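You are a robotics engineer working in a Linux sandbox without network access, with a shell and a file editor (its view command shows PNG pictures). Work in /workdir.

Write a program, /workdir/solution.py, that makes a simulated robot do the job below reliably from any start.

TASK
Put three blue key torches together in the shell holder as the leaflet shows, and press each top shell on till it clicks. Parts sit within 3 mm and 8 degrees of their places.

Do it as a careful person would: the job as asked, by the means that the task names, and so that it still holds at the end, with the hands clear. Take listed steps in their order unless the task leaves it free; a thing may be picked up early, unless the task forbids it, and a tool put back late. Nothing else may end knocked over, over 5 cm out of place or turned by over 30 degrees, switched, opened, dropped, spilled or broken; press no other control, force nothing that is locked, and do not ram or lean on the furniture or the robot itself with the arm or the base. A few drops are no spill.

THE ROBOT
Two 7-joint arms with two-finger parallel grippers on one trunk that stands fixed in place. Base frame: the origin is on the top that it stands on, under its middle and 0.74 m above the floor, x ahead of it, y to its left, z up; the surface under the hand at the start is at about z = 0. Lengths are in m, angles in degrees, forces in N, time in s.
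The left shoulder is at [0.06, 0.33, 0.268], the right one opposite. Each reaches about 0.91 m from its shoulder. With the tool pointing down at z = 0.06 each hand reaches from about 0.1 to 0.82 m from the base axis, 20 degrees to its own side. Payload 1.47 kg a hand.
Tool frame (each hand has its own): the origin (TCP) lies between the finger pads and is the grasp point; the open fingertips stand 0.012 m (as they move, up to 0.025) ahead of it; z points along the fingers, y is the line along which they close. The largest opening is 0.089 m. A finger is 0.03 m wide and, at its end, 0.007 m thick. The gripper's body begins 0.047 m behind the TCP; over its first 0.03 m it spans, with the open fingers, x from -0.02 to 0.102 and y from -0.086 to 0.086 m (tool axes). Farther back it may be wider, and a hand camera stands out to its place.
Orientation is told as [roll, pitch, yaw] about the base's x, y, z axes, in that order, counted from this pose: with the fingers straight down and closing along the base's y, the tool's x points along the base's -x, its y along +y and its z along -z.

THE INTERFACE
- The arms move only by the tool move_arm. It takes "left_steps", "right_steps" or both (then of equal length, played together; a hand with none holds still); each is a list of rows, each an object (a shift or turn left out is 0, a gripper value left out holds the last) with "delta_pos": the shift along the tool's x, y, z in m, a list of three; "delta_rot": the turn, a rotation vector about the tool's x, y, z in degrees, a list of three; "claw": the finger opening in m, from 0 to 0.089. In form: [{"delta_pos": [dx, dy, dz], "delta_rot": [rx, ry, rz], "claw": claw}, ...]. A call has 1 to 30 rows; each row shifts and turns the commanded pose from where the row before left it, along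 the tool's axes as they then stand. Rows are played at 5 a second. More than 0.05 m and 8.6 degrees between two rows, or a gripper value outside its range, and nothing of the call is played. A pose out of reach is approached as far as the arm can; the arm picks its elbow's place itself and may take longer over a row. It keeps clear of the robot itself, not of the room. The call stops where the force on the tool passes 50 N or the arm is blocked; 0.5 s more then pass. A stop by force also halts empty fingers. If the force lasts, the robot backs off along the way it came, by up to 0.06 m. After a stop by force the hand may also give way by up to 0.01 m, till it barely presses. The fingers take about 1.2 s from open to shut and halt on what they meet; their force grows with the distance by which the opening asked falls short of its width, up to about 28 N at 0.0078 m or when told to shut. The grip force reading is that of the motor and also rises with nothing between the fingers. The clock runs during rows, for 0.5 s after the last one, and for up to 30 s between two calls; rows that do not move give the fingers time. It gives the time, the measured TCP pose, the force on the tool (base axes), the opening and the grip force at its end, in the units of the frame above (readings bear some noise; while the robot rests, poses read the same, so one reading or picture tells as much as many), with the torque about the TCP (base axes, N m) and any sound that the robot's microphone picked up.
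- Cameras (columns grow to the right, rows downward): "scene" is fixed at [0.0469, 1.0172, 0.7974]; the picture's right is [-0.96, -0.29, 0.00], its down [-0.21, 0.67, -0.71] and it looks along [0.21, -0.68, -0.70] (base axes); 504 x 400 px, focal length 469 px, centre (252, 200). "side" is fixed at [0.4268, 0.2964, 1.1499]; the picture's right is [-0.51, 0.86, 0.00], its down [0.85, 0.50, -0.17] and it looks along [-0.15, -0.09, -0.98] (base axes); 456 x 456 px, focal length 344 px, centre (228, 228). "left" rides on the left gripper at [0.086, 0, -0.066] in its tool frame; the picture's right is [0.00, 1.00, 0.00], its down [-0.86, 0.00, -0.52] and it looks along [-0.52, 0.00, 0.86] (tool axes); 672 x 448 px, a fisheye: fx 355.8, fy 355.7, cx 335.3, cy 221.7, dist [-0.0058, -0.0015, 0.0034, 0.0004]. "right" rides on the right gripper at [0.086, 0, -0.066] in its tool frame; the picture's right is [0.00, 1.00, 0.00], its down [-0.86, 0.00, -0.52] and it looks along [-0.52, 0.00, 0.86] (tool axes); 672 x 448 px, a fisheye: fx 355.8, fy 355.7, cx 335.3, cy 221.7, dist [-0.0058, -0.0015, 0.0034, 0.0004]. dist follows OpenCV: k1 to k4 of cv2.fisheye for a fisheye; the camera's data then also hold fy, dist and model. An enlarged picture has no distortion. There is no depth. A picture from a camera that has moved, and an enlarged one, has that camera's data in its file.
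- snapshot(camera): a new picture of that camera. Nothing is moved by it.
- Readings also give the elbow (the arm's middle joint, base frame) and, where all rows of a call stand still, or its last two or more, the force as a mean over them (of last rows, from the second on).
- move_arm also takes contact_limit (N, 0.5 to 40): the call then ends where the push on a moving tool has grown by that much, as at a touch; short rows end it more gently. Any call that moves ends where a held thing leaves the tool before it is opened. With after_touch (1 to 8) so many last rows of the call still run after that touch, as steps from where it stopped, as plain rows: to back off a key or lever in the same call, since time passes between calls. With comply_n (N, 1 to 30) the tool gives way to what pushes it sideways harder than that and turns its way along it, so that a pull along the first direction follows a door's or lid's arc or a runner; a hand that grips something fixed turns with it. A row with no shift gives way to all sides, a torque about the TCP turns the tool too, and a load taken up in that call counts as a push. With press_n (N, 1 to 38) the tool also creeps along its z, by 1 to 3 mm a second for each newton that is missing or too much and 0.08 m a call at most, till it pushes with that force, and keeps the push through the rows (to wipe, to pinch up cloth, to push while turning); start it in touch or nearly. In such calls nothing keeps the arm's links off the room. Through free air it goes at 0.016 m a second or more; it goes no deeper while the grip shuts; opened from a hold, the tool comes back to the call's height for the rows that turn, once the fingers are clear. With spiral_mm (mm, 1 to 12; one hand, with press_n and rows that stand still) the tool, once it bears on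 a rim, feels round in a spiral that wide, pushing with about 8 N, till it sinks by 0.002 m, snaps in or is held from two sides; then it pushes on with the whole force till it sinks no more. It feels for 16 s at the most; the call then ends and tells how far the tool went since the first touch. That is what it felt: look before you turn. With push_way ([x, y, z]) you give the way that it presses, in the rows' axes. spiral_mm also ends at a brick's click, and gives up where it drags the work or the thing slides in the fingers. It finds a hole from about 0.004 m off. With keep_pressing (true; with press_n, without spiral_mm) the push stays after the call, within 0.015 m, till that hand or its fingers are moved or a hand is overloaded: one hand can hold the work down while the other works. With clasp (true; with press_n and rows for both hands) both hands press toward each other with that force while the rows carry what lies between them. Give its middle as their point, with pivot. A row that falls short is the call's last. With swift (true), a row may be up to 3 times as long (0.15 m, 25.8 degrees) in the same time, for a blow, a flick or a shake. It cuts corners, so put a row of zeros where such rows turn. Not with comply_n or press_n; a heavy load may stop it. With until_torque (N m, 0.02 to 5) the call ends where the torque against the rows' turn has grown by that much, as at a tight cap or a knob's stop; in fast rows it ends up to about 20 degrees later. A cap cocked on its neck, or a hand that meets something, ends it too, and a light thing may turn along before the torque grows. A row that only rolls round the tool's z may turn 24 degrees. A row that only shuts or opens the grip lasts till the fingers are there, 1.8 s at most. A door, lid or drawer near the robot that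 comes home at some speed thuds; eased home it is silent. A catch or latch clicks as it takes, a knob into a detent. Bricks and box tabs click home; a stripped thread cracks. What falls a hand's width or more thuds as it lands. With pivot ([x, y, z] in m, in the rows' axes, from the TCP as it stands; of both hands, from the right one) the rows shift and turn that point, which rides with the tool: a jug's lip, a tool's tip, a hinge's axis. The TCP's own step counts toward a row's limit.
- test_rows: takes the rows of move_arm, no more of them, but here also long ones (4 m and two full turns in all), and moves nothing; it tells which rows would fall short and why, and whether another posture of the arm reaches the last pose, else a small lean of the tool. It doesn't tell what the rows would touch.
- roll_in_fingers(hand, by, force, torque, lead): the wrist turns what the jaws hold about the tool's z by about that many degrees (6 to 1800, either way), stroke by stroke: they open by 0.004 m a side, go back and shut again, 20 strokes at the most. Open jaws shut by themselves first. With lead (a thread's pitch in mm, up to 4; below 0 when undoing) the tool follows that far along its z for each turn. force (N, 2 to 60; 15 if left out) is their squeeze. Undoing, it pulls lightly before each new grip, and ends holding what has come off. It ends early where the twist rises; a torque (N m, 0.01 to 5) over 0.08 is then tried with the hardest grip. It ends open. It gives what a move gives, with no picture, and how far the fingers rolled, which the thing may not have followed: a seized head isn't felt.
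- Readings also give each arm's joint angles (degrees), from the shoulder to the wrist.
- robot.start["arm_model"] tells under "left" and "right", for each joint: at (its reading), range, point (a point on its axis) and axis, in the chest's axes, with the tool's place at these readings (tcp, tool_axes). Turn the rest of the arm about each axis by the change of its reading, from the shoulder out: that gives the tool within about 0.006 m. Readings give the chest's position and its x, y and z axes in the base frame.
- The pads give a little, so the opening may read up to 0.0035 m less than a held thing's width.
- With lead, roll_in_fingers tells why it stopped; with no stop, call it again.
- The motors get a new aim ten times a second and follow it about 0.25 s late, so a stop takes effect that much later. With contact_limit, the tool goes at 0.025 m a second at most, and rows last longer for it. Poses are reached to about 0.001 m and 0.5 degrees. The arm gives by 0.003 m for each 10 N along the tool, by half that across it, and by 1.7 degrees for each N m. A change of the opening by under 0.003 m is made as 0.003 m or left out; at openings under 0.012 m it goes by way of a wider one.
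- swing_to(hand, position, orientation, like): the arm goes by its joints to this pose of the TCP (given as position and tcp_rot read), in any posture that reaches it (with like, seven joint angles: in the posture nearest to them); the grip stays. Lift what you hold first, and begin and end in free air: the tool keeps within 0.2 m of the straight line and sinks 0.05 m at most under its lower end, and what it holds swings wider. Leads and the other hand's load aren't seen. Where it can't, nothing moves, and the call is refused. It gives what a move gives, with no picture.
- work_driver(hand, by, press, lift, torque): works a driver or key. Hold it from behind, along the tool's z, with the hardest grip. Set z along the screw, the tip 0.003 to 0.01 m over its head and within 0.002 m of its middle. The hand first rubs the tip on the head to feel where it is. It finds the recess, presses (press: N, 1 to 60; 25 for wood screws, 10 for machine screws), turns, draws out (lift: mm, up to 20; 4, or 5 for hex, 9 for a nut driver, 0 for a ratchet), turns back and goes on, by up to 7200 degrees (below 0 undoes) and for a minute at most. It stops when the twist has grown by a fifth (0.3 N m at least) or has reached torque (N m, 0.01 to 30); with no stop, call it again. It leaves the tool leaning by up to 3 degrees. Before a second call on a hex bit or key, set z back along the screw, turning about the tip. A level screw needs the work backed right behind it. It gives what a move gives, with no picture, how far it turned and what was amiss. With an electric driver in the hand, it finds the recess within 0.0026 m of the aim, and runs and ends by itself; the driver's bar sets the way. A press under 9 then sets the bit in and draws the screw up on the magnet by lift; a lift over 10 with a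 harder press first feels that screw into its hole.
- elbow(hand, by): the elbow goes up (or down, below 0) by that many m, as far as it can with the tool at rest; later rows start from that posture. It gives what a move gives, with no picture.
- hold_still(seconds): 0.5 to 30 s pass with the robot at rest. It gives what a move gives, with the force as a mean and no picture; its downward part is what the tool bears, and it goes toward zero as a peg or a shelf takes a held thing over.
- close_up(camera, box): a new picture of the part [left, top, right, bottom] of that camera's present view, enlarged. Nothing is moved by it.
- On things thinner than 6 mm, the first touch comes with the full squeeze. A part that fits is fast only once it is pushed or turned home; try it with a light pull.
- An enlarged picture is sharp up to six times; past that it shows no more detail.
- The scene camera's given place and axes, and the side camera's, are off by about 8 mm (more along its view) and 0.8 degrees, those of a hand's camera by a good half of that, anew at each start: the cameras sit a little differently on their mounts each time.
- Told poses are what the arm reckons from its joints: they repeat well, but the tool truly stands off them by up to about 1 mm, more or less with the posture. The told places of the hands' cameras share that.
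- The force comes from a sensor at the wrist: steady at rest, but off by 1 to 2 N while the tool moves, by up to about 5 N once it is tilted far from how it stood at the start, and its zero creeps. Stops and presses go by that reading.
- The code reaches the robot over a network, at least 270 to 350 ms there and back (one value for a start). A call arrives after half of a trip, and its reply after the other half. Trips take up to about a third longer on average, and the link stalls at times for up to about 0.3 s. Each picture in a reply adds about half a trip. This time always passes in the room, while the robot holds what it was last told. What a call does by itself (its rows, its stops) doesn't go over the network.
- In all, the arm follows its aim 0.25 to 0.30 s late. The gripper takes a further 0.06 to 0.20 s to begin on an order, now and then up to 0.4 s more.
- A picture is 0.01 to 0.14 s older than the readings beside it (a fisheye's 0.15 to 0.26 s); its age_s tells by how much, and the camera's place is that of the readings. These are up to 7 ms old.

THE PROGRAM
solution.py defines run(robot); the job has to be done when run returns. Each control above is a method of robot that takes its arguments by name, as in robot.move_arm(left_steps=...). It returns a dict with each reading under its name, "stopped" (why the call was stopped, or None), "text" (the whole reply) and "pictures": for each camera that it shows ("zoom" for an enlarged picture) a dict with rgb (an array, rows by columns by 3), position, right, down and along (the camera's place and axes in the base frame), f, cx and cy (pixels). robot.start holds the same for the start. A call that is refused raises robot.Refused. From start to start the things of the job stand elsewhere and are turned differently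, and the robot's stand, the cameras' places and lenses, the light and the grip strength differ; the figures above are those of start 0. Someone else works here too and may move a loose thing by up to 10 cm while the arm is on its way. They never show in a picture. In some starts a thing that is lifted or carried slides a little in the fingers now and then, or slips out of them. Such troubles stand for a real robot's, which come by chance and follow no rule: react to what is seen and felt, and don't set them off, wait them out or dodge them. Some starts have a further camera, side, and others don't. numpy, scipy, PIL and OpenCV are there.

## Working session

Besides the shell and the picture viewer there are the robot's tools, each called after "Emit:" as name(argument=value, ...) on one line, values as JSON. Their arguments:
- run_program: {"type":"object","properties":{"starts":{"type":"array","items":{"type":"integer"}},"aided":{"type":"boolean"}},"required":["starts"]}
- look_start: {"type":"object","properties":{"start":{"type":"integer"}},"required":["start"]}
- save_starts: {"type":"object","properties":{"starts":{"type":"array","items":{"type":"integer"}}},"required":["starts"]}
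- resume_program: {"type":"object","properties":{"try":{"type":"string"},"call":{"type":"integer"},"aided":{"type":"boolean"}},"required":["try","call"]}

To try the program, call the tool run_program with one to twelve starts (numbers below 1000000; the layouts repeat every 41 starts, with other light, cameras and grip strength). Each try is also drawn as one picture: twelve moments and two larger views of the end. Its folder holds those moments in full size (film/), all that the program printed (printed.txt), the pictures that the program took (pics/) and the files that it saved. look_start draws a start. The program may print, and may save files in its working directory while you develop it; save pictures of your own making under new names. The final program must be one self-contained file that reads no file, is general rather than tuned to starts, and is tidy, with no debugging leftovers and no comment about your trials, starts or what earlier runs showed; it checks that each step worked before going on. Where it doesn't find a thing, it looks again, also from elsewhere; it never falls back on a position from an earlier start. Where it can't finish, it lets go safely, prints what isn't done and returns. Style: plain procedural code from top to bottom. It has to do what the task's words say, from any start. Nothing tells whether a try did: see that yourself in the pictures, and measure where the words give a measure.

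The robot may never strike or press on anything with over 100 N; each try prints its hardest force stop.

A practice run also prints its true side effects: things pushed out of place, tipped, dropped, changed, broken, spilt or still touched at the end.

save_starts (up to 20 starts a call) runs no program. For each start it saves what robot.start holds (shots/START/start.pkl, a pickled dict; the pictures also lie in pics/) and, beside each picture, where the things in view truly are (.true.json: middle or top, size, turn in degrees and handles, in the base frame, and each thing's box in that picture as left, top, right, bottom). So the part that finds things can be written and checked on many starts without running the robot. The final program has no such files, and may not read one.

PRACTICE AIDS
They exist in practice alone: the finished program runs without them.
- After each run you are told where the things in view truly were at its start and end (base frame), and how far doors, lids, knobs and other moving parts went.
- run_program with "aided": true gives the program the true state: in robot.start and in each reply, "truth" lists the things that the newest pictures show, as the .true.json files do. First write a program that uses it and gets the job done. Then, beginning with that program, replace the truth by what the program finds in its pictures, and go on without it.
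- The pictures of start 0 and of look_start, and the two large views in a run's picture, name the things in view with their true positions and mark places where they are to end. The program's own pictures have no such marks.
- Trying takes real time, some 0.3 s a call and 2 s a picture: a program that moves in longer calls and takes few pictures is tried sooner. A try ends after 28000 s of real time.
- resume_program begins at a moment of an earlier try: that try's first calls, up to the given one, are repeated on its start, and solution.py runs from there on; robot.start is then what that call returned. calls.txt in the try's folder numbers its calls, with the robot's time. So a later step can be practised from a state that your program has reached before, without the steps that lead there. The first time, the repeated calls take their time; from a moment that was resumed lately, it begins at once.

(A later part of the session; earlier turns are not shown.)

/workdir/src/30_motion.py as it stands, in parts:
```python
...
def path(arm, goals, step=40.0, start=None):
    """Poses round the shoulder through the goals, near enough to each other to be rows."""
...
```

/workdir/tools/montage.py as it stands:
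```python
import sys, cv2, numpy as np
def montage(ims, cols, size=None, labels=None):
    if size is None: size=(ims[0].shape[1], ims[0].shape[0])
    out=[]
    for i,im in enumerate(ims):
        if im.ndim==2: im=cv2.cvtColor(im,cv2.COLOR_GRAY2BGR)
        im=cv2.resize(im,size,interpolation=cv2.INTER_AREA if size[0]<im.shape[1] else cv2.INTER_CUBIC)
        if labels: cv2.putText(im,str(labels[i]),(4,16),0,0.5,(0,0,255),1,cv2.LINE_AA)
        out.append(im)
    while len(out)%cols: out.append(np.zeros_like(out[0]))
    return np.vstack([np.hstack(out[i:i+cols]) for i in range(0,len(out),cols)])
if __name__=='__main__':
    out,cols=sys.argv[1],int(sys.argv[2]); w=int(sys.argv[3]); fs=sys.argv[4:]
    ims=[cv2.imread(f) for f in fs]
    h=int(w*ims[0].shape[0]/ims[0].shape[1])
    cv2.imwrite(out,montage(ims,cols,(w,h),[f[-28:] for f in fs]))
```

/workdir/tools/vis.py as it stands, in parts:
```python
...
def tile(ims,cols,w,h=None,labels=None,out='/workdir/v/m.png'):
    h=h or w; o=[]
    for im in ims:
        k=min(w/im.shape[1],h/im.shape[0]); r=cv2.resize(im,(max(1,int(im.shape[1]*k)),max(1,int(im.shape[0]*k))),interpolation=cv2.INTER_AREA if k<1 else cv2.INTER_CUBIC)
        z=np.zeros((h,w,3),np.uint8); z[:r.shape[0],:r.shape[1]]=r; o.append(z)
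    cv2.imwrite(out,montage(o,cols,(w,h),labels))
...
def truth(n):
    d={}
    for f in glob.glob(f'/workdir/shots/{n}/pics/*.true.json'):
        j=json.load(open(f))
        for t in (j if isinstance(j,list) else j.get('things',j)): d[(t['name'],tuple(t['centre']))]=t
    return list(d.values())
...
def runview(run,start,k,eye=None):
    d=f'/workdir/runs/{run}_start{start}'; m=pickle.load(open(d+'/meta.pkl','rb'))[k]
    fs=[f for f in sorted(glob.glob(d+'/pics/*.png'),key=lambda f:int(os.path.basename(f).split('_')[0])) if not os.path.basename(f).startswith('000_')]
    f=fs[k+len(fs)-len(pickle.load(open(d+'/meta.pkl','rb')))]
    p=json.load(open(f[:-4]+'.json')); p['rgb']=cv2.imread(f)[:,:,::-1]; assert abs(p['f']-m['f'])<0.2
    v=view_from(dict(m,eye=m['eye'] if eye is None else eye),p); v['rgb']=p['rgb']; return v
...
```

```bash
cd /workdir; cat src/45_room.py src/50_find.py dev/log.py dev/stock.py; cat tools/vis.py
```

```text
# ------------------------------------------------------------------ where a hand can go

HIGH = 330.0
POSTS = [(60, 330, 52), (60, -330, 52), (0, 0, 42)]


def grid(*ranges):
    """Points all over a box, at most 8 mm apart."""
    axes = [np.linspace(a, b, int(abs(b - a) / 8) + 2) for a, b in ranges]
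    return np.stack(np.meshgrid(*axes), -1).reshape(-1, 3)


def hand_points(gap):
    """Points that outline the fingers, the gripper's body and the camera, in the tool's frame."""
    tip, half, knuckle = tip_ahead(gap), gap / 2, 53 + 0.4 * gap
    finger = np.vstack([grid((-15, 15), (half, half + 7), (tip - 38, tip)),
                        grid((-9, 9), (half + 14, half + 14), (tip - 38, tip - 9)),
                        grid((-18, 18), (half + 28, half + 28), (tip - 42, tip - 42)),
                        grid((-18, 18), (knuckle, knuckle), (tip - 85, tip - 55))])
    wrist = [wire(circle(48, 12), z)[0] for z in (-80, -150, -220, -290)]
    return np.vstack([finger, finger * [1, -1, 1], grid((75, 110), (-22, 22), (-58, -58)),
                      grid((112, 112), (-22, 22), (-100, -100)), grid((-56, -56), (-20, 20), (-78, -78))] + wrist)


def room_left(world, points):
    """How far these points keep from the leaflet, the arms' feet and the camera's post."""
    gaps = [norm(points[..., :2] - post[:2]) - post[2] + np.maximum(points[..., 2] - 330, 0) * (post[1] != 0)
            for post in POSTS]
    if world['leaflet'] is not None:
        x, y, z = np.moveaxis(apply(inverse(world['leaflet']), points), -1, 0)
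        gaps.append(np.max([0.5 * z - 0.866 * x, np.abs(y) - 212, z - 265, x - 190], 0))
    return np.min(gaps, 0).min(-1)


def in_reach(arm, pose, margin=0.0):
    """Whether the arm's links and its last joint allow this pose."""
    wrist = apply(pose, [0, 0, -247]) - arm['shoulder']
    along = wrist @ pose[:3, 2]
    across = norm(wrist - along * pose[:3, 2])
    _, bearing, _, twist, _, _ = polar(arm, pose)
    return (norm(wrist[:2]) > 120 and norm(wrist) > 188 + margin and np.hypot(along, across - 76) < 634 - margin
            and abs(twist - 180) < 166 - margin and -80 < bearing * arm['side'] < 135)


def route(world, arm, goal, height, gap):
    """Poses by which the hand gets to the goal at this height, round the leaflet or over it."""
    points = hand_points(gap)
    ends = [at_height(pose, max(pose[2, 3], height)) for pose in (arm['pose'], goal)]
    a, b = (polar(arm, pose) for pose in ends)
    least = min(8, *(room_left(world, apply(pose, points)) - 2 for pose in ends))
    ways = [[]]
    for radius, level in ((400, 0), (330, 0), (260, 0), (330, 200), (330, HIGH)):
        ways.append([unpolar(arm, np.clip(p[0], 250, radius), p[1], max(p[2], level), *p[3:]) for p in (a, b)])
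    ways.append([at_height(pose, HIGH) for pose in ends])
    for way in ways:
        goals = [ends[0]] + way + [ends[1]]
        if all(room_left(world, apply(pose, points)) > least for pose in path(arm, goals[1:], 20, ends[0])):
            break
    return [pose for pose, last in zip(goals + [goal], [arm['pose']] + goals) if sum(gap_between(pose, last)) > 0.01]


def travel(world, arm, goal, height=110.0, claw=None, step=40.0):
    """Take the hand to the goal, after the other one has made way. Returns whether it got there."""
    for other in world['arms']:
        if other is not arm and not other['parked']:
            park(world, other)
    arm['parked'] = False
    stopped = move(arm, route(world, arm, goal, height, max(arm['gap'], claw or 0)) or [goal], step, claw)
    distance, angle = gap_between(arm['pose'], goal)
    return not stopped and distance < 8 and angle < 3


def park(world, arm):
    arm['parked'] = True
    move(arm, route(world, arm, unpolar(arm, 330, 80 * arm['side'], HIGH, 180), 200, arm['gap']) or [arm['pose']])


def aimed(arm, target, distance, yaw, pitch):
    """The tool's pose from which the camera looks straight at the target."""
    pose = hand_pose(0, 0, 0, yaw, pitch)
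    return shift(*target - apply(pose @ arm['eye'], [0, 0, distance])) @ pose


def can_hover(world, arm, pose, gap=WIDEST):
    points = apply(pose, hand_points(gap))
    return in_reach(arm, pose, 10) and room_left(world, points) > 15 and points[:, 2].min() > 50


# ------------------------------------------------------------------ finding things

TABLE_MIDDLE = np.array([340.0, 100.0, 6.0])
ON_MAT = (5, 5, 0.7, 1, 1, 10)
FREE = (8, 8, 8, 2, 2, 3)
AREAS = {'blue': (900, 7000), 'pink': (25, 500), 'pale': (90, 2500), 'tray': (9000, 24000)}
STATIONS = [(300, -10, 20), (300, 45, 15), (300, -55, 20), (480, 35, 35), (480, -40, 35), (290, 100, 12)]


def colours(top):
    """Masks of the mat and of the parts' colours, told by their tint against the mat's."""
    logs = np.log(top['image'] + 8)
    red, blue, light = logs[..., 0] - logs[..., 1], logs[..., 2] - logs[..., 1], logs[..., 1]
    green = top['shown'] & (red < -0.25) & (blue < 0.03)
    if green.any():
        red, blue, light = (values - np.median(values[green]) for values in (red, blue, light))
    lit = top['shown'] & (light > -0.75)
    masks = dict(mat=lit & (np.abs(red) < 0.17) & (np.abs(blue) < 0.06), pink=lit & (red > 0.4) & (blue > 0.12),
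                 blue=lit & (blue - 0.25 * red > 0.05) & (red < 0.42))
    masks['pale'] = masks['tray'] = lit & (red > 0.24) & ~masks['blue'] & ~masks['pink']
    return masks


def cover(top, points, grow):
    """The mask of what these points enclose in the picture, grown by some pixels."""
    mask = np.zeros(top['shown'].shape, np.uint8)
    spots = np.rint(pixels(top, apply(inverse(top['pose']), points))).astype(np.int32)
    cv2.fillConvexPoly(mask, cv2.convexHull(spots), 1)
    return cv2.dilate(mask, np.ones((2 * grow + 1,) * 2, np.uint8)) > 0


def points_of(thing):
    return apply(thing['pose'], KINDS[thing['kind']]['model']['points'])


def blobs(world, view):
    """Patches of the parts' colours that nothing known accounts for."""
    top = overhead(view, np.r_[view['pose'][:2, 3], 8.0], 440, 1.25)
    known = [apply(world['holder'], PLATE_CORNERS), apply(world['leaflet'], leaflet())]
    known += [wire(circle(post[2] + 14) + post[:2], np.tile([0, 200], 12))[0] for post in POSTS]
    known += [points_of(thing) for thing in world['things'] if thing['kind'] != 'swivel ring']
    unknown = ~np.any([cover(top, points, 3) for points in known], 0)
    masks, found = colours(top), []
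    for colour, (least, most) in AREAS.items():
        labels, count = ndimage.label(ndimage.binary_closing(masks[colour] & unknown, iterations=2))
        for k, region in enumerate(ndimage.find_objects(labels)):
            patch = top['ground'][region][labels[region] == k + 1]
            if least < len(patch) * 1.25 ** 2 < most and np.ptp(patch, axis=0).max() < 2.2 * np.sqrt(most):
                found.append(dict(colour=colour, middle=patch.mean(0), points=patch))
    return found


def lying(kind, middle, yaw=0.0):
    """The pose of a part that lies as usual with its middle over this point."""
    pose = turn(z=yaw) @ KINDS[kind]['lie']
    return shift(*middle[:2] - apply(pose, middle_of(KINDS[kind]['model']))[:2]) @ pose


def identify(world, arm, blob):
    """Enlarge a patch and add the parts that it turns out to be."""
    view = close_view(arm, np.vstack([blob['points'] - [0, 0, 8], blob['points'] + [0, 0, 12]]), 12)
    extent = norm(blob['points'] - blob['middle']).max()
    results = []
    for kind, part in KINDS.items():
        if part['colour'] == blob['colour']:
            reach = 8 + abs(extent - size_of(part['model'])) * 0.8
            count = 8 if blob['colour'] == 'tray' else 3
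            results += [(found, kind, pose) for pose, found
                        in locate(part['model'], view, lying(kind, blob['middle']), reach, 180, ON_MAT, count)]
    trace('identify', blob['colour'], blob['middle'][:2], [(k[:4], round(f, 2)) for f, k, p in results])
    for found, kind, pose in sorted(results, key=lambda result: -result[0]):
        thing = dict(kind=kind, pose=pose)
        middle = points_of(thing).mean(0)
        if found > 0.45 and all(norm(points_of(other) - middle).min() > 10 and
                                norm(points_of(other).mean(0) - middle) > 18 for other in world['things']):
            world['things'].append(thing)
            trace('  found', kind, six_of(pose), yaw_of(pose), round(found, 2))


def count_of(world, kind):
    return sum(thing['kind'] == kind for thing in world['things'])


def study(world, arm, wanted):
    """Find the parts under the hand's camera, till there are as many as wanted."""
    view = wide_view(arm)
    camera = view['pose'][:3, 3]
    tried = []
    while True:
        missing = {KINDS[kind]['colour'] for kind in wanted if count_of(world, kind) < wanted[kind]}
        fresh = [blob for blob in blobs(world, view) if blob['colour'] in missing
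                 and norm((blob['middle'] - camera)[:2]) < 0.8 * camera[2]
                 and all(norm(blob['middle'] - middle) > 6 for middle in tried)]
        if not fresh:
            return not missing
        blob = min(fresh, key=lambda b: norm(b['middle'] - camera))
        tried.append(blob['middle'])
        identify(world, arm, blob)


def survey(world, wanted):
    """Look over the table from one place after another."""
    for offset in (0, 1):
        for arm in world['arms']:
            for radius, bearing, pitch in STATIONS:
                goal = unpolar(arm, radius + 60 * offset, (bearing + 20 * offset) * arm['side'], HIGH,
                               180 + 50 * offset, 0, pitch)
                if goal[1, 3] * world['arms'][0]['side'] > -480:
                    travel(world, arm, goal, HIGH, WIDEST)
                    if study(world, arm, wanted):
                        return True
    return False


def find_holder(views):
    """The holder's pose and the share of its edges found, in the view that shows it best."""
    results = [(None, 0.0)]
    for view in views:
        top = overhead(view, np.r_[view['pose'][:2, 3], PLATE], 440, 2.5)
        labels, count = ndimage.label(ndimage.binary_fill_holes(colours(top)['blue']))
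        for k in np.flatnonzero(np.bincount(labels.ravel())[1:] * 2.5 ** 2 > 14000):
            middle = top['ground'][labels == k + 1].mean(0)
            results += locate(HOLDER, view, shift(*middle), 70, 180, FREE, 2)
    return max(results, key=lambda result: result[1])


def find_leaflet(views):
    """The leaflet stands where no view shows the mat, with mat before it and beside it."""
    tops = [overhead(view, TABLE_MIDDLE, 720, 3.0) for view in views]
    mat = np.any([colours(top)['mat'] for top in tops], 0)
    signs = np.where(mat, -1, np.any([top['shown'] for top in tops], 0)).astype(np.float32)
    offsets = np.stack(np.meshgrid(np.arange(-90, 91) * 3.0, np.arange(90, -91, -1) * 3.0, [0]), -1)[:, :, 0]
    results = []
    for yaw in np.arange(-24, 25, 1.5):
        x, y, _ = np.moveaxis(apply(turn(z=-yaw), offsets), -1, 0)
        inside = (x > 0) & (x < 60) & (np.abs(y) < 212)
        around = (x > -30) & (x < 60) & (np.abs(y) < 242) & ~inside
        scores = cv2.filter2D(signs, -1, (inside / inside.sum() - around / around.sum()).astype(np.float32))
        x, y, _ = tops[0]['ground'].reshape(-1, 3)[scores.argmax()]
        results.append((scores.max(), shift(x, y) @ turn(z=yaw)))
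    return max(results, key=lambda result: result[0])[1]


def calibrate(world, arm):
    """Find how the camera truly sits on the hand, from views of the holder from several sides."""
    sights = []
    for twist, pitch, nest in ((180, 31, 0), (250, 0, 1), (290, 31, -1), (180, 0, -1), (110, 0, 1), (70, 31, 0)):
        target = apply(world['holder'], [0, nest * NEST_PITCH, 0])
        bearing = polar(arm, shift(*target) @ DOWN)[1]
        for distance, pull in ((d, p) for p in range(0, 400, 40) for d in (200, 260, 320)):
            aim = target - apply(turn(z=bearing), [pull, 0, 0])
            goal = aimed(arm, aim, distance + 0.6 * pull, bearing + twist, pitch)
            if can_hover(world, arm, goal):
                break
        travel(world, arm, goal, 150, WIDEST)
        view = close_view(arm, apply(world['holder'], HOLDER['points']), 15)
        pose, found = locate(HOLDER, view, world['holder'], 30, 4, FREE, 1)[0]
        trace('sight', arm['hand'], twist, distance, pull, six_of(pose), round(found, 2))
        if found > 0.5:
            sights.append((arm['pose'], apply(inverse(view['pose']) @ pose, HOLDER['points'][::8])))

    def misses(values):
        eye, plate = arm['eye'] @ pose_from(values[:6]), world['holder'] @ pose_from(values[6:])
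        errors = [values / [80, 80, 80, 10, 10, 10, 200, 200, 200, 5, 5, 50], [(plate[2, 3] - PLATE) / 3]]
        for tool, seen in sights:
            now = apply(inverse(tool @ eye) @ plate, HOLDER['points'][::8])
            errors.append((now / norm(now)[:, None] - seen / norm(seen)[:, None]).ravel() * 200 / len(seen) ** 0.5)
        return np.concatenate(errors)

    result = least_squares(misses, np.zeros(12))
    trace('calibrated', arm['hand'], result.x, np.sqrt(2 * result.cost / max(len(sights), 1)))
    arm['eye'] = arm['eye'] @ pose_from(result.x[:6])
    world['holder'] = world['holder'] @ pose_from(result.x[6:])
    return len(sights) >= 4


def take_stock(robot):
    """Find the holder, the leaflet and the parts."""
    arms = [new_arm(robot, hand) for hand in ('left', 'right')]
    world = dict(arms=arms, things=[], holder=None, leaflet=None)
    for arm in arms:
        move(arm, [at_height(arm['pose'], HIGH + 10)], claw=WIDEST)
    views = []
    for arm in arms:
        for radius, bearing in ((330, -50), (330, -10), (380, 30)):
            travel(world, arm, unpolar(arm, radius, bearing * arm['side'], HIGH, 180, 0, 31), HIGH)
            views.append(wide_view(arm))
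        world['holder'], found = find_holder(views)
        trace('holder', found)
        if found > 0.45:
            break
    world['leaflet'] = find_leaflet(views)
    trace('holder', six_of(world['holder']), 'leaflet', six_of(world['leaflet']))
    for arm in arms:
        calibrate(world, arm)
        for view in views:
            view['pose'] = view['tool'] @ view['arm']['eye']
    world['leaflet'] = find_leaflet(views)
    trace('holder', six_of(world['holder']), 'leaflet', six_of(world['leaflet']))
    survey(world, dict.fromkeys(KINDS, 3))
    return world

import pickle, time
np.set_printoptions(suppress=True, linewidth=200, precision=2)
LOG = open('log.txt', 'w')
SHOTS = []
def trace(*a):
    LOG.write(' '.join(str(round(float(x), 2)) if isinstance(x, (float, np.floating)) else str(x).replace('np.float64', '') for x in a) + '\n'); LOG.flush()
log = trace
_view_from = view_from
def view_from(arm, picture):
    view = _view_from(arm, picture)
    SHOTS.append(dict(hand=arm['hand'], pose=arm['pose'], eye=arm['eye'], gap=arm['gap'], f=picture['f'], position=np.array(picture['position'])))
    pickle.dump(SHOTS, open('meta.pkl', 'wb'))
    LOG.write('[%d] ' % (len(SHOTS) - 1))
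    return view
def save_world(world, name='world.pkl'):
    strip = lambda a: {k: v for k, v in a.items() if k != 'robot'}
    pickle.dump(dict(world, arms=[strip(a) for a in world['arms']]), open(name, 'wb'))

def run(robot):
    t = time.process_time()
    world = take_stock(robot)
    save_world(world)
    print({k: count_of(world, k) for k in KINDS}, time.process_time() - t)
import sys,glob,pickle
sys.path.insert(0,'/workdir/tools')
from montage import montage
for f in sorted(glob.glob('/workdir/src/[0-8]*.py')): exec(compile(open(f).read(),f,'exec'))
def load(run): return pickle.load(open(glob.glob(f'/workdir/runs/{run}*/shots.pkl')[0],'rb'))
def oldview(s):
    he=np.load(f"/workdir/tools/he0_{s['hand']}.npy")[:6]
    A=np.stack([s['right'],s['down'],s['along']],1); U,_,V=np.linalg.svd(A); T=np.eye(4); T[:3,:3]=U@V; T[:3,3]=np.array(s['position'])*1000
    img=cv2.GaussianBlur(s['rgb'].astype(np.float32),(0,0),1.0)
    return dict(f=s['f'],centre=np.array([s['cx'],s['cy']])-0.5,told=T,pose=T@pose_from(he),image=img,rgb=s['rgb'],faint=2.5,screens=np.zeros((0,3,3)))
def draw(view,items,scale=1.0,crop=True,flip=True):
    im=cv2.resize(np.ascontiguousarray(view['rgb'][:,:,::-1]),None,fx=scale,fy=scale,interpolation=cv2.INTER_CUBIC); allp=[]
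    for k,(model,T) in enumerate(items):
        pts,n=edge_samples(model,T,view,2000)
        uv=(pixels(view,apply(T,pts))+0.5)*scale-0.5; allp.append(uv)
        for u in uv: cv2.circle(im,(int(u[0]*16),int(u[1]*16)),10,[(0,0,255),(0,255,255),(255,0,255)][k%3],-1,cv2.LINE_AA,4)
    allp=np.vstack(allp)
    if crop and len(allp):
        lo=np.maximum(allp.min(0)-15,0).astype(int); hi=(allp.max(0)+15).astype(int); im=im[lo[1]:hi[1],lo[0]:hi[0]]
    return np.ascontiguousarray(im[::-1,::-1]) if flip else im
def tile(ims,cols,w,h=None,labels=None,out='/workdir/v/m.png'):
    h=h or w; o=[]
    for im in ims:
        k=min(w/im.shape[1],h/im.shape[0]); r=cv2.resize(im,(max(1,int(im.shape[1]*k)),max(1,int(im.shape[0]*k))),interpolation=cv2.INTER_AREA if k<1 else cv2.INTER_CUBIC)
        z=np.zeros((h,w,3),np.uint8); z[:r.shape[0],:r.shape[1]]=r; o.append(z)
    cv2.imwrite(out,montage(o,cols,(w,h),labels))
def shapefit(build,p0,psig,views,T0,spreads=(1.2,0.7,0.4,-1,0.3,0.2,0.15,0.12),count=2500,vsig=(0.5,0.5,0.4,0.1,0.1,0.15),gsig=(2,2,.3,.3,.3,2)):
    """fit shape parameters together with one common and one per-view pose"""
    p0=np.array(p0,float); p=p0.copy(); g=np.zeros(6); x=np.zeros((len(views),6)); nv=len(views)
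    free=False
    for spread in spreads:
        if spread<0: free=True; continue
        m=build(p); dm=[build(p+d)['points'] for d in 0.01*np.eye(len(p))]
        J=[];PL=[];SU=[]
        for i,v in enumerate(views):
            pl=lambda g,xi: inverse(v['pose'])@T0@pose_from(g)@pose_from(xi)
            T=pl(g,x[i]); pts,n=edge_samples(m,T,v,count)
            a,b=m['points'][m['edges'][:,0]],m['points'][m['edges'][:,1]]; ab=b-a
            ks=[];ts=[]
            for q in pts:
                t=np.clip(((q-a)*ab).sum(1)/((ab*ab).sum(1)+1e-12),0,1); k=norm(a+ab*t[:,None]-q).argmin(); ks.append(k); ts.append(t[k])
            ks=np.array(ks); ts=np.array(ts)[:,None]; at=lambda P:P[m['edges'][ks,0]]*(1-ts)+P[m['edges'][ks,1]]*ts
            seen=apply(T,pts); grain=np.median(seen[:,2])/v['f']; sp=pixels(v,seen)
            off=lambda T,P:((pixels(v,apply(T,P))-sp)*n).sum(1)*grain
            places,sure=edge_offers(v,sp,n,int(2.5*spread/grain)+2)
            j=np.zeros((len(pts),len(p)+6+6*nv))
            for k in range(len(p)): j[:,k]=off(T,at(dm[k]))/0.01
            for k,d in enumerate(0.01*np.eye(6)): j[:,len(p)+k]=off(pl(g+d,x[i]),pts)/0.01; j[:,len(p)+6+6*i+k]=off(pl(g,x[i]+d),pts)/0.01
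            J.append(j);PL.append(places*grain);SU.append(sure)
        J=np.vstack(J);PL=np.vstack(PL);SU=np.vstack(SU)
        z0=np.r_[p-p0,g,x.ravel()]; z=z0.copy(); lee=np.r_[(psig if free else 1e-4)*np.ones(len(p)),gsig,np.tile(vsig,nv)]
        for width in np.geomspace(spread,max(0.45*spread,0.08),10):
            mi=PL-(J@(z-z0))[:,None]; vo=SU*np.exp(-.5*(mi/width)**2); found=vo.max(1).mean(); vo/=vo.sum(1,keepdims=True)+0.25
            tr=0.3/(0.03+0.5*width)**2
            z+=np.linalg.solve(tr*(J.T*vo.sum(1))@J+np.diag(1/lee**2),tr*J.T@(vo*mi).sum(1)-z/lee**2)
        p=p0+z[:len(p)]; g=z[len(p):len(p)+6]; x=z[len(p)+6:].reshape(nv,6)
    print('found',round(found,3),'g',np.round(g,2)); print(np.round(x,2))
    return p,[inverse(v['pose'])@T0@pose_from(g)@pose_from(x[i]) for i,v in enumerate(views)]
np.set_printoptions(suppress=True,linewidth=160)
def rect(view,T,F,ext,res=0.04,grid=2):
    """picture of the plane z=0 of frame F (in the model's frame); T is the model in the camera's frame"""
    us=np.arange(ext[0],ext[1],res); vs=np.arange(ext[3],ext[2],-res); U,W=np.meshgrid(us,vs)
    uv=pixels(view,apply(T@F,np.stack([U,W,0*U],-1))).astype(np.float32)
    im=cv2.remap(np.ascontiguousarray(view['rgb'][:,:,::-1]),uv,None,cv2.INTER_CUBIC); o=im.copy()
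    for u in range(int(np.ceil(ext[0]/grid))*grid,int(ext[1])+1,grid):
        x=int(round((u-ext[0])/res)); cv2.line(o,(x,0),(x,len(vs)),(0,255,255),1); cv2.putText(im,str(u),(x+2,12),0,0.45,(0,0,255),1,cv2.LINE_AA)
    for v in range(int(np.ceil(ext[2]/grid))*grid,int(ext[3])+1,grid):
        y=int(round((ext[3]-v)/res)); cv2.line(o,(0,y),(len(us),y),(0,255,255),1); cv2.putText(im,str(v),(2,y-2),0,0.45,(0,0,255),1,cv2.LINE_AA)
    return cv2.addWeighted(im,0.8,o,0.2,0)
import json,os,re
def picview(f,gap=88.9):
    p=json.load(open(f[:-4]+'.json')); p['rgb']=cv2.imread(f)[:,:,::-1]
    M=shift(86.3,0,-65.9)@turn(-24.4,-24.4,87.6)
    v=view_from(dict(pose=camera_pose(p)@inverse(M),eye=M,gap=gap),p); v['rgb']=p['rgb']; return v
def runpics(run,start,pat='*'): return sorted(glob.glob(f'/workdir/runs/{run}_start{start}/pics/{pat}.png'))
def truth(n):
    d={}
    for f in glob.glob(f'/workdir/shots/{n}/pics/*.true.json'):
        j=json.load(open(f))
        for t in (j if isinstance(j,list) else j.get('things',j)): d[(t['name'],tuple(t['centre']))]=t
    return list(d.values())
def trace(*a): print(*a)
np.set_printoptions(precision=2)
def runview(run,start,k,eye=None):
    d=f'/workdir/runs/{run}_start{start}'; m=pickle.load(open(d+'/meta.pkl','rb'))[k]
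    fs=[f for f in sorted(glob.glob(d+'/pics/*.png'),key=lambda f:int(os.path.basename(f).split('_')[0])) if not os.path.basename(f).startswith('000_')]
    f=fs[k+len(fs)-len(pickle.load(open(d+'/meta.pkl','rb')))]
    p=json.load(open(f[:-4]+'.json')); p['rgb']=cv2.imread(f)[:,:,::-1]; assert abs(p['f']-m['f'])<0.2
    v=view_from(dict(m,eye=m['eye'] if eye is None else eye),p); v['rgb']=p['rgb']; return v
def runworld(run,start): return pickle.load(open(f'/workdir/runs/{run}_start{start}/world.pkl','rb'))
```

View /workdir/start0/pics/000_side.png

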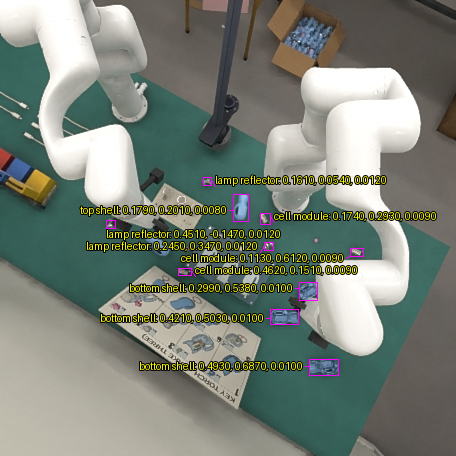

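```bash
cd /workdir; cat runs/010_start0/log.txt; ls runs/010_start0; ls runs/010_start0/pics | wc -l; python - <<'E'
import sys; sys.path.insert(0,'tools')
from vis import *
for t in truth(0): print(t)
E
```

```text
[0] [1] [2] holder 0.8
holder [387.65 267.8   12.04   0.49   1.09  -0.25] leaflet [508. 262.   0.   0.   0.  -3.]
[3] sight left 180 260 0 [386.78 269.43  12.61  -0.01  -0.    -0.41] 0.7
[4] sight left 250 200 0 [384.95 273.82  10.27  -0.4   -0.21  -0.43] 0.76
[5] sight left 290 200 0 [385.21 272.58  11.82   0.02  -0.1   -0.62] 0.72
[6] sight left 180 200 0 [389.19 268.05   9.99  -0.18   0.05  -0.53] 0.79
[7] sight left 110 200 0 [385.54 265.61  10.59   0.01   0.04  -0.45] 0.75
[8] sight left 70 200 0 [383.38 267.51  12.08   0.17  -0.09  -0.56] 0.72
calibrated left [ 0.15  2.86  4.53  0.09 -0.01 -0.56 -3.15  1.9  -4.27 -0.52 -0.96  0.27] 0.17
[9] sight right 180 200 0 [381.93 267.7    1.62   0.05  -0.07   0.26] 0.69
[10] sight right 250 200 120 [388.8  265.     4.44  -0.05   0.2    0.29] 0.72
[11] sight right 290 200 0 [387.49 268.51   1.52   0.25  -0.14   0.22] 0.76
[12] sight right 180 200 0 [378.43 265.12   4.22  -0.08  -0.15   0.25] 0.73
[13] sight right 110 200 120 [376.59 272.13   4.06   0.16  -0.25   0.13] 0.75
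[14] sight right 70 200 80 [382.22 274.53   0.78   0.36   0.45   0.28] 0.76
calibrated right [ 2.62 -3.46 -7.53  0.12 -0.36  0.48  0.13  0.73  0.99  0.06 -0.05 -0.3 ] 0.31
holder [384.55 270.48   8.83   0.04   0.07  -0.29] leaflet [505. 265.   0.   0.   0.  -3.]
[15] [16] identify pale [465.71 148.43] [('cell', (0.79)), ('cell', (0.51)), ('cell', (0.21)), ('refl', (0.22)), ('refl', (0.19)), ('refl', (0.17))]
  found cell module [461.71 151.45  -1.37   0.01  -0.06 100.67] 100.67 0.79
[17] identify pink [394.89 119.5 ] [('butt', (0.71)), ('butt', (0.24)), ('butt', (0.23))]
  found button [394.36 118.48  -0.12   0.24   0.07  58.52] 58.52 0.71
[18] identify pale [245.07 346.59] [('cell', (0.17)), ('cell', (0.16)), ('cell', (0.15)), ('refl', (0.72)), ('refl', (0.2)), ('refl', (0.19))]
  found reflector [244.6  347.59  10.42  -4.17 -13.31 -33.72] -33.87 0.72
[19] identify pale [432.61  38.1 ] [('cell', (0.16)), ('cell', (0.13)), ('cell', (0.11)), ('refl', (0.17)), ('refl', (0.14)), ('refl', (0.11))]
[20] identify blue [181.64 203.62] [('bott', (0.13)), ('bott', (0.09)), ('bott', (0.08)), ('top ', (0.52)), ('top ', (0.11)), ('top ', (0.11))]
  found top shell [ 178.8   205.5   -14.99   -0.1     2.39 -159.44] -159.46 0.52
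[21] identify pale [173.14 288.03] [('cell', (0.81)), ('cell', (0.45)), ('cell', (0.27)), ('refl', (0.19)), ('refl', (0.18)), ('refl', (0.15))]
  found cell module [173.28 293.45  -1.35   0.49   0.16  59.21] 59.21 0.81
[22] identify blue [433.72  29.83] [('bott', (0.13)), ('bott', (0.09)), ('bott', (0.08)), ('top ', (0.67)), ('top ', (0.19)), ('top ', (0.1))]
  found top shell [ 431.18   28.55  -16.18   -0.7     1.21 -101.07] -101.08 0.67
[23] identify blue [423.59 505.74] [('bott', (0.59)), ('bott', (0.11)), ('bott', (0.1)), ('top ', (0.24)), ('top ', (0.14)), ('top ', (0.11))]
  found bottom shell [424.1  504.29   0.73   0.5   -0.6  121.48] 121.49 0.59
[24] identify tray [293.74  18.18] [('swiv', (0.59)), ('swiv', (0.56)), ('swiv', (0.54)), ('swiv', (0.47)), ('swiv', (0.45)), ('swiv', (0.44)), ('swiv', (0.43)), ('swiv', (0.42))]
  found swivel ring [268.11 -40.29  11.65   0.57  -0.08   0.08] 0.08 0.59
  found swivel ring [267.98  15.43  11.37   0.67  -0.41   0.35] 0.35 0.56
  found swivel ring [268.03  71.41  11.48   0.47  -0.55   0.44] 0.44 0.54
[25] identify pale [284.13 523.32] [('cell', (0.49)), ('cell', (0.2)), ('cell', 0.0), ('refl', (0.63)), ('refl', (0.26)), ('refl', 0.0)]
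  found reflector [286.17 515.97  11.72   9.2  -17.92  53.84] 54.38 0.63
[26] identify blue [304.82 543.67] [('bott', (0.63)), ('bott', (0.13)), ('bott', (0.11)), ('top ', (0.44)), ('top ', (0.2)), ('top ', (0.14))]
  found bottom shell [301.83 540.32   0.74   0.41  -0.48 149.17] 149.17 0.63
[27] identify pale [150.89 474.64] [('cell', (0.1)), ('cell', (0.1)), ('cell', (0.09)), ('refl', (0.1)), ('refl', (0.09)), ('refl', (0.06))]
[28] [29] identify pink [162.48 561.6 ] [('butt', (0.74)), ('butt', (0.39)), ('butt', (0.21))]
  found button [161.7  560.27  -0.61  -0.16   1.2   88.66] 88.67 0.74
[30] identify pink [150.26 477.74] [('butt', (0.59)), ('butt', (0.23)), ('butt', (0.2))]
  found button [149.31 476.14   0.32   1.49  -1.29 -85.51] -85.51 0.59
[31] identify pale [115.17 608.75] [('cell', (0.75)), ('cell', (0.41)), ('cell', (0.38)), ('refl', (0.21)), ('refl', (0.21)), ('refl', (0.21))]
  found cell module [113.61 611.17  -0.94   0.13   0.56  92.71] 92.72 0.75
[32] [33] identify pale [160.33  54.26] [('cell', (0.19)), ('cell', (0.15)), ('cell', (0.12)), ('refl', (0.69)), ('refl', (0.19)), ('refl', (0.17))]
  found reflector [160.76  54.2   11.11  15.88  -7.16 129.3 ] 130.05 0.69
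[34] identify blue [ 293.08 -159.01] [('bott', (0.13)), ('bott', (0.09)), ('bott', (0.09)), ('top ', (0.42)), ('top ', (0.12)), ('top ', (0.1))]
[35] [36] identify blue [492.77 688.72] [('bott', (0.66)), ('bott', (0.11)), ('bott', (0.11)), ('top ', (0.45)), ('top ', (0.13)), ('top ', (0.12))]
  found bottom shell [491.24 685.06   1.34   0.21  -0.2  -55.39] -55.39 0.66
[37] [38] identify blue [ 304.8  -168.39] [('bott', (0.15)), ('bott', (0.1)), ('bott', (0.08)), ('top ', (0.45)), ('top ', (0.18)), ('top ', (0.1))]
  found top shell [ 305.97 -170.87  -15.43   -2.03   -0.21   32.53] 32.53 0.45
calls.txt
film
film.png
log.txt
meta.pkl
pics
printed.txt
solution.py
world.pkl
90
{'name': 'bottom shell', 'centre': [0.299, 0.538, 0.01], 'size': [0.088, 0.044, 0.019], 'yaw': 149.0, 'tilt': 0, 'foot_top_z': [0.0, 0.019], 'box': [329, -17, 407, 67]}
{'name': 'cell module', 'centre': [0.462, 0.151, 0.009], 'size': [0.038, 0.018, 0.018], 'yaw': 101.0, 'tilt': 0, 'foot_top_z': [0.0, 0.018], 'box': [65, 168, 90, 188]}
{'name': 'lamp reflector', 'centre': [0.245, 0.347, 0.012], 'size': [0.022, 0.028, 0.028], 'yaw': -34.0, 'tilt': 15, 'foot_top_z': [-0.005, 0.029], 'box': [161, -27, 196, 6]}
{'name': 'large button', 'centre': [0.395, 0.118, 0.004], 'size': [0.013, 0.012, 0.008], 'yaw': 59.0, 'tilt': 0, 'foot_top_z': [0.0, 0.008], 'box': [48, 126, 59, 138]}
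{'name': 'swivel ring', 'centre': [0.268, 0.071, 0.013], 'size': [0.047, 0.03, 0.008], 'yaw': 0.0, 'tilt': 0, 'foot_top_z': [0.009, 0.017], 'box': [-1, 32, 28, 77]}
{'name': 'bottom shell', 'centre': [0.493, 0.687, 0.01], 'size': [0.088, 0.044, 0.019], 'yaw': -55.0, 'tilt': 0, 'foot_top_z': [0.0, 0.019], 'box': [438, 170, 508, 223]}
{'name': 'cell module', 'centre': [0.174, 0.293, 0.009], 'size': [0.038, 0.018, 0.018], 'yaw': 59.0, 'tilt': 0, 'foot_top_z': [0.0, 0.018], 'box': [112, -81, 163, -41]}
{'name': 'lamp reflector', 'centre': [0.161, 0.054, 0.012], 'size': [0.022, 0.028, 0.028], 'yaw': 130.0, 'tilt': 15, 'foot_top_z': [-0.005, 0.029], 'box': [-17, -37, 19, 6]}
{'name': 'large button', 'centre': [0.161, 0.561, 0.004], 'size': [0.013, 0.012, 0.008], 'yaw': 88.0, 'tilt': 0, 'foot_top_z': [0.0, 0.008], 'box': [379, -101, 394, -88]}
{'name': 'swivel ring', 'centre': [0.268, 0.015, 0.013], 'size': [0.047, 0.03, 0.008], 'yaw': 0.0, 'tilt': 0, 'foot_top_z': [0.009, 0.017], 'box': [-21, 41, 6, 85]}
{'name': 'bottom shell', 'centre': [0.421, 0.503, 0.01], 'size': [0.088, 0.044, 0.019], 'yaw': 121.0, 'tilt': 0, 'foot_top_z': [0.0, 0.019], 'box': [290, 107, 371, 167]}
{'name': 'cell module', 'centre': [0.113, 0.612, 0.009], 'size': [0.038, 0.018, 0.018], 'yaw': 93.0, 'tilt': 0, 'foot_top_z': [0.0, 0.018], 'box': [412, -139, 462, -113]}
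{'name': 'lamp reflector', 'centre': [0.451, -0.147, 0.012], 'size': [0.022, 0.028, 0.028], 'yaw': 31.0, 'tilt': 16, 'foot_top_z': [-0.006, 0.03], 'box': [-35, 171, -19, 191]}
{'name': 'large button', 'centre': [0.148, 0.477, 0.004], 'size': [0.013, 0.012, 0.008], 'yaw': -86.0, 'tilt': 0, 'foot_top_z': [0.0, 0.008], 'box': [295, -113, 309, -100]}
{'name': 'swivel ring', 'centre': [0.268, -0.041, 0.013], 'size': [0.047, 0.03, 0.008], 'yaw': 0.0, 'tilt': 0, 'foot_top_z': [0.009, 0.017], 'box': [-38, 50, -13, 92]}
{'name': 'top shell', 'centre': [0.179, 0.201, 0.008], 'size': [0.088, 0.044, 0.016], 'yaw': -159.0, 'tilt': 0, 'foot_top_z': [0.0, 0.016], 'box': [31, -89, 126, 16]}
```

```bash
cd /workdir; python - <<'E'
import sys; sys.path.insert(0,'tools')
from vis import *
ims=[runview('010',0,k)['rgb'][:,:,::-1] for k in (3,4,6,20,22,24,25,34,38)]
print([i.shape for i in ims])
tile([np.ascontiguousarray(i) for i in ims],3,500,labels=[str(k) for k in (3,4,6,20,22,24,25,34,38)])
E
```

```text
[(672, 672, 3), (672, 672, 3), (672, 672, 3), (672, 672, 3), (672, 672, 3), (672, 672, 3), (672, 672, 3), (672, 672, 3), (672, 672, 3)]
```

View /workdir/v/m.png

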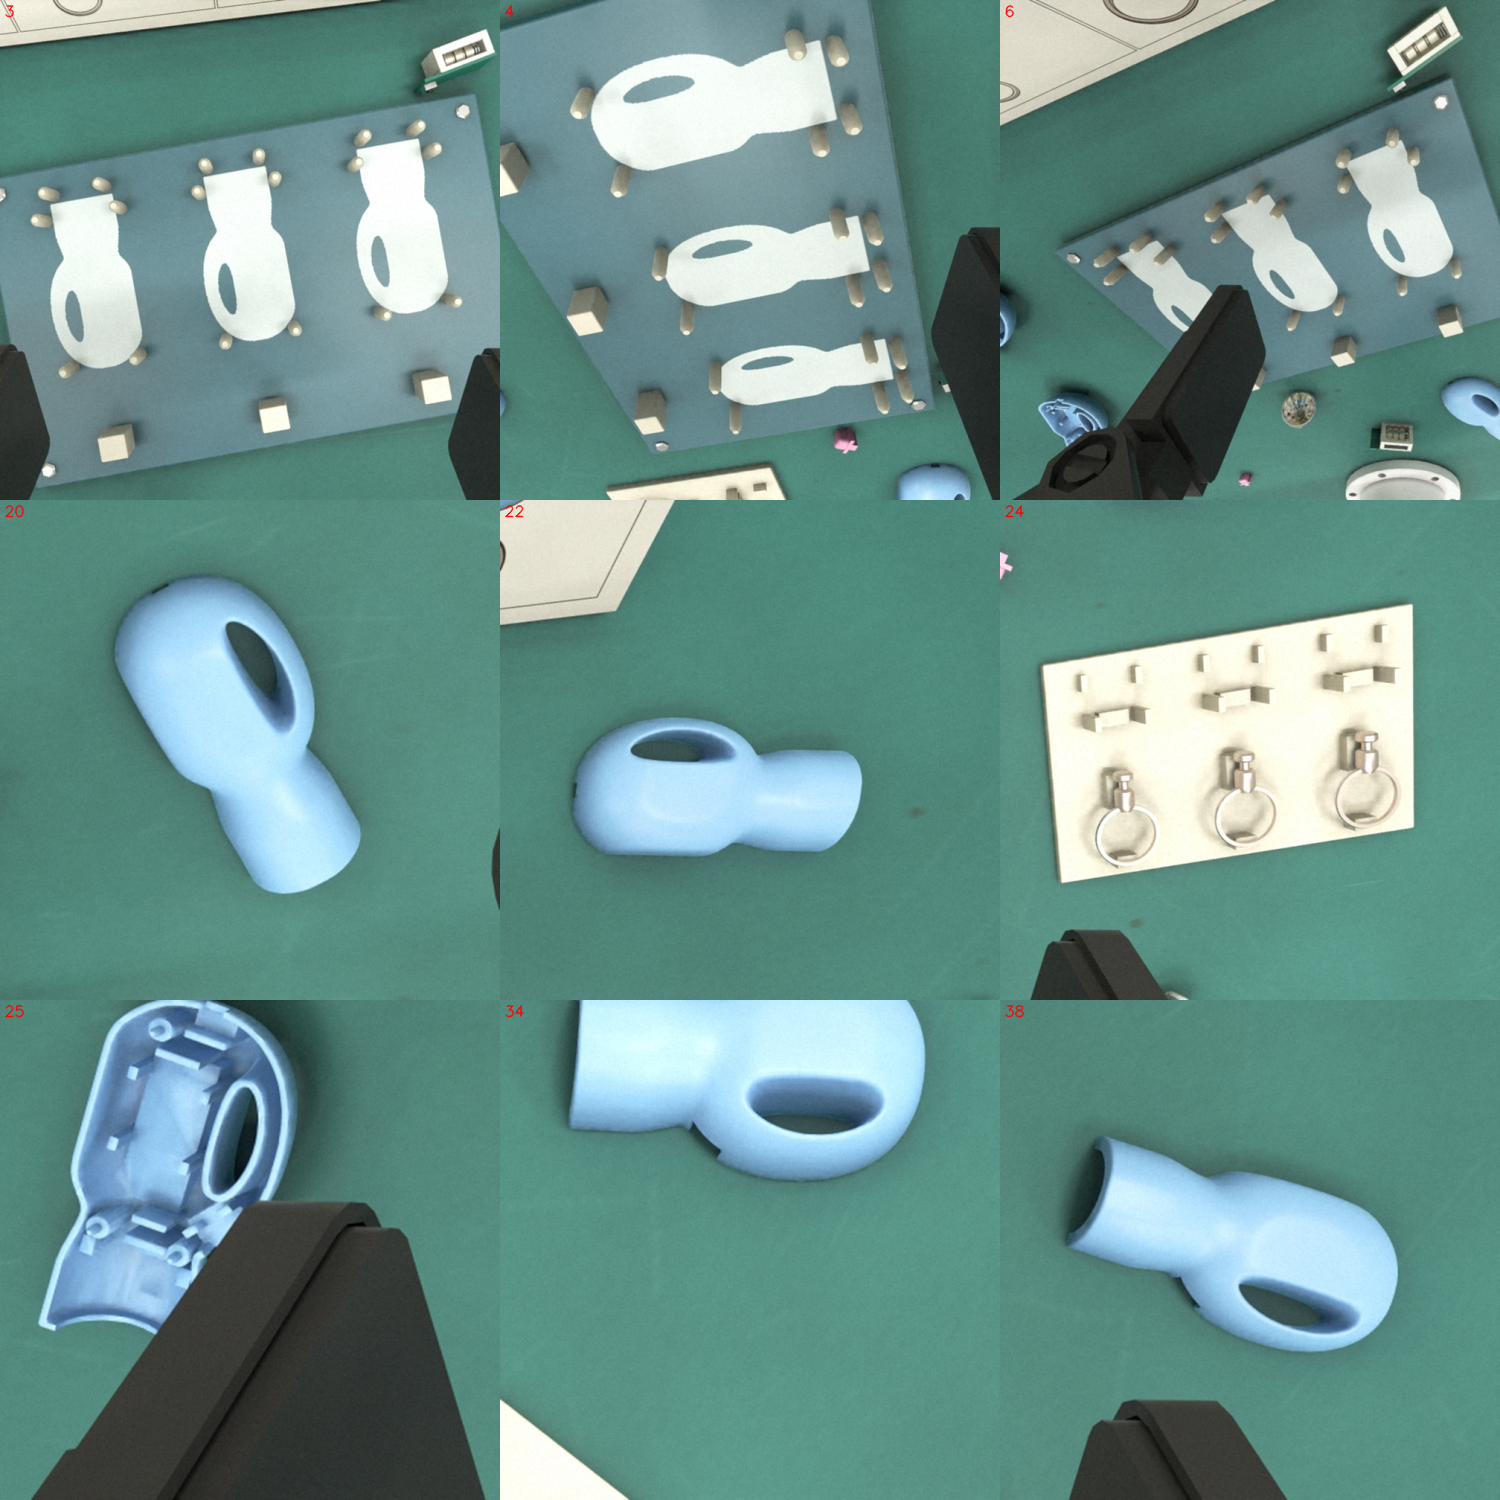

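```bash
cd /workdir; cat dev/steps.py; ls runs/009_start0; head -c 6000 runs/009_start0/log.txt; sed -n 1,12p runs/010_start0/calls.txt; tail -3 runs/010_start0/calls.txt
```

```text
def run(robot):
    arms = [new_arm(robot, h) for h in ('right', 'left')]
    move(arms[0], [at_height(arms[0]['pose'], 340), unpolar(arms[0], 330, -85, 340, 180)])
    arm = arms[1]
    move(arm, [hand_pose(300, 270, 250, 180, 31), hand_pose(305, 280, 70, 180, 31)])
    aim = np.zeros(3); out = []
    steps = [(0,0,0)] + [(0.3,0,0)]*6 + [(0,0.3,0)]*5 + [(0,-0.3,0)]*3 + [(-0.3,0,0)]*3 + [(2,0,0),(-2,0,0),(0,2,0),(0,-2,0),(0,0,10),(0,0,-10),(0,0,-2),(0,0,-2),(0,0,-2),(0.3,0,-2),(0,0.3,-2),(0,0,10),(0,0,40),(0,0,-40)]
    R = hand_pose(0, 0, 0, 180, 31)[:3, :3]
    for d in steps:
        aim += d
        play(arm, [{'delta_pos': (R.T @ np.array(d) / 1000).tolist()}])
        reply = robot.close_up(camera='left', box=[255, 141, 415, 301])
        p = reply['pictures']['zoom']
        out.append(dict(aim=aim.copy(), pose=arm['pose'], pic=p, text=reply['text'], keys=list(reply)))
    pickle.dump(out, open('shots.pkl', 'wb'))
calls.txt
film
film.png
log.txt
pics
printed.txt
shots.pkl
solution.py
1 0.2 s snapshot
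2 0.6 s snapshot
3 1.8 s move_arm
4 2.8 s move_arm
5 9.6 s move_arm
6 11.0 s move_arm
7 17.8 s move_arm
8 19.2 s move_arm
9 19.5 s snapshot
10 21.9 s move_arm
11 22.2 s snapshot
12 24.6 s move_arm
69 165.6 s move_arm
70 165.9 s snapshot
71 166.4 s close_up
```

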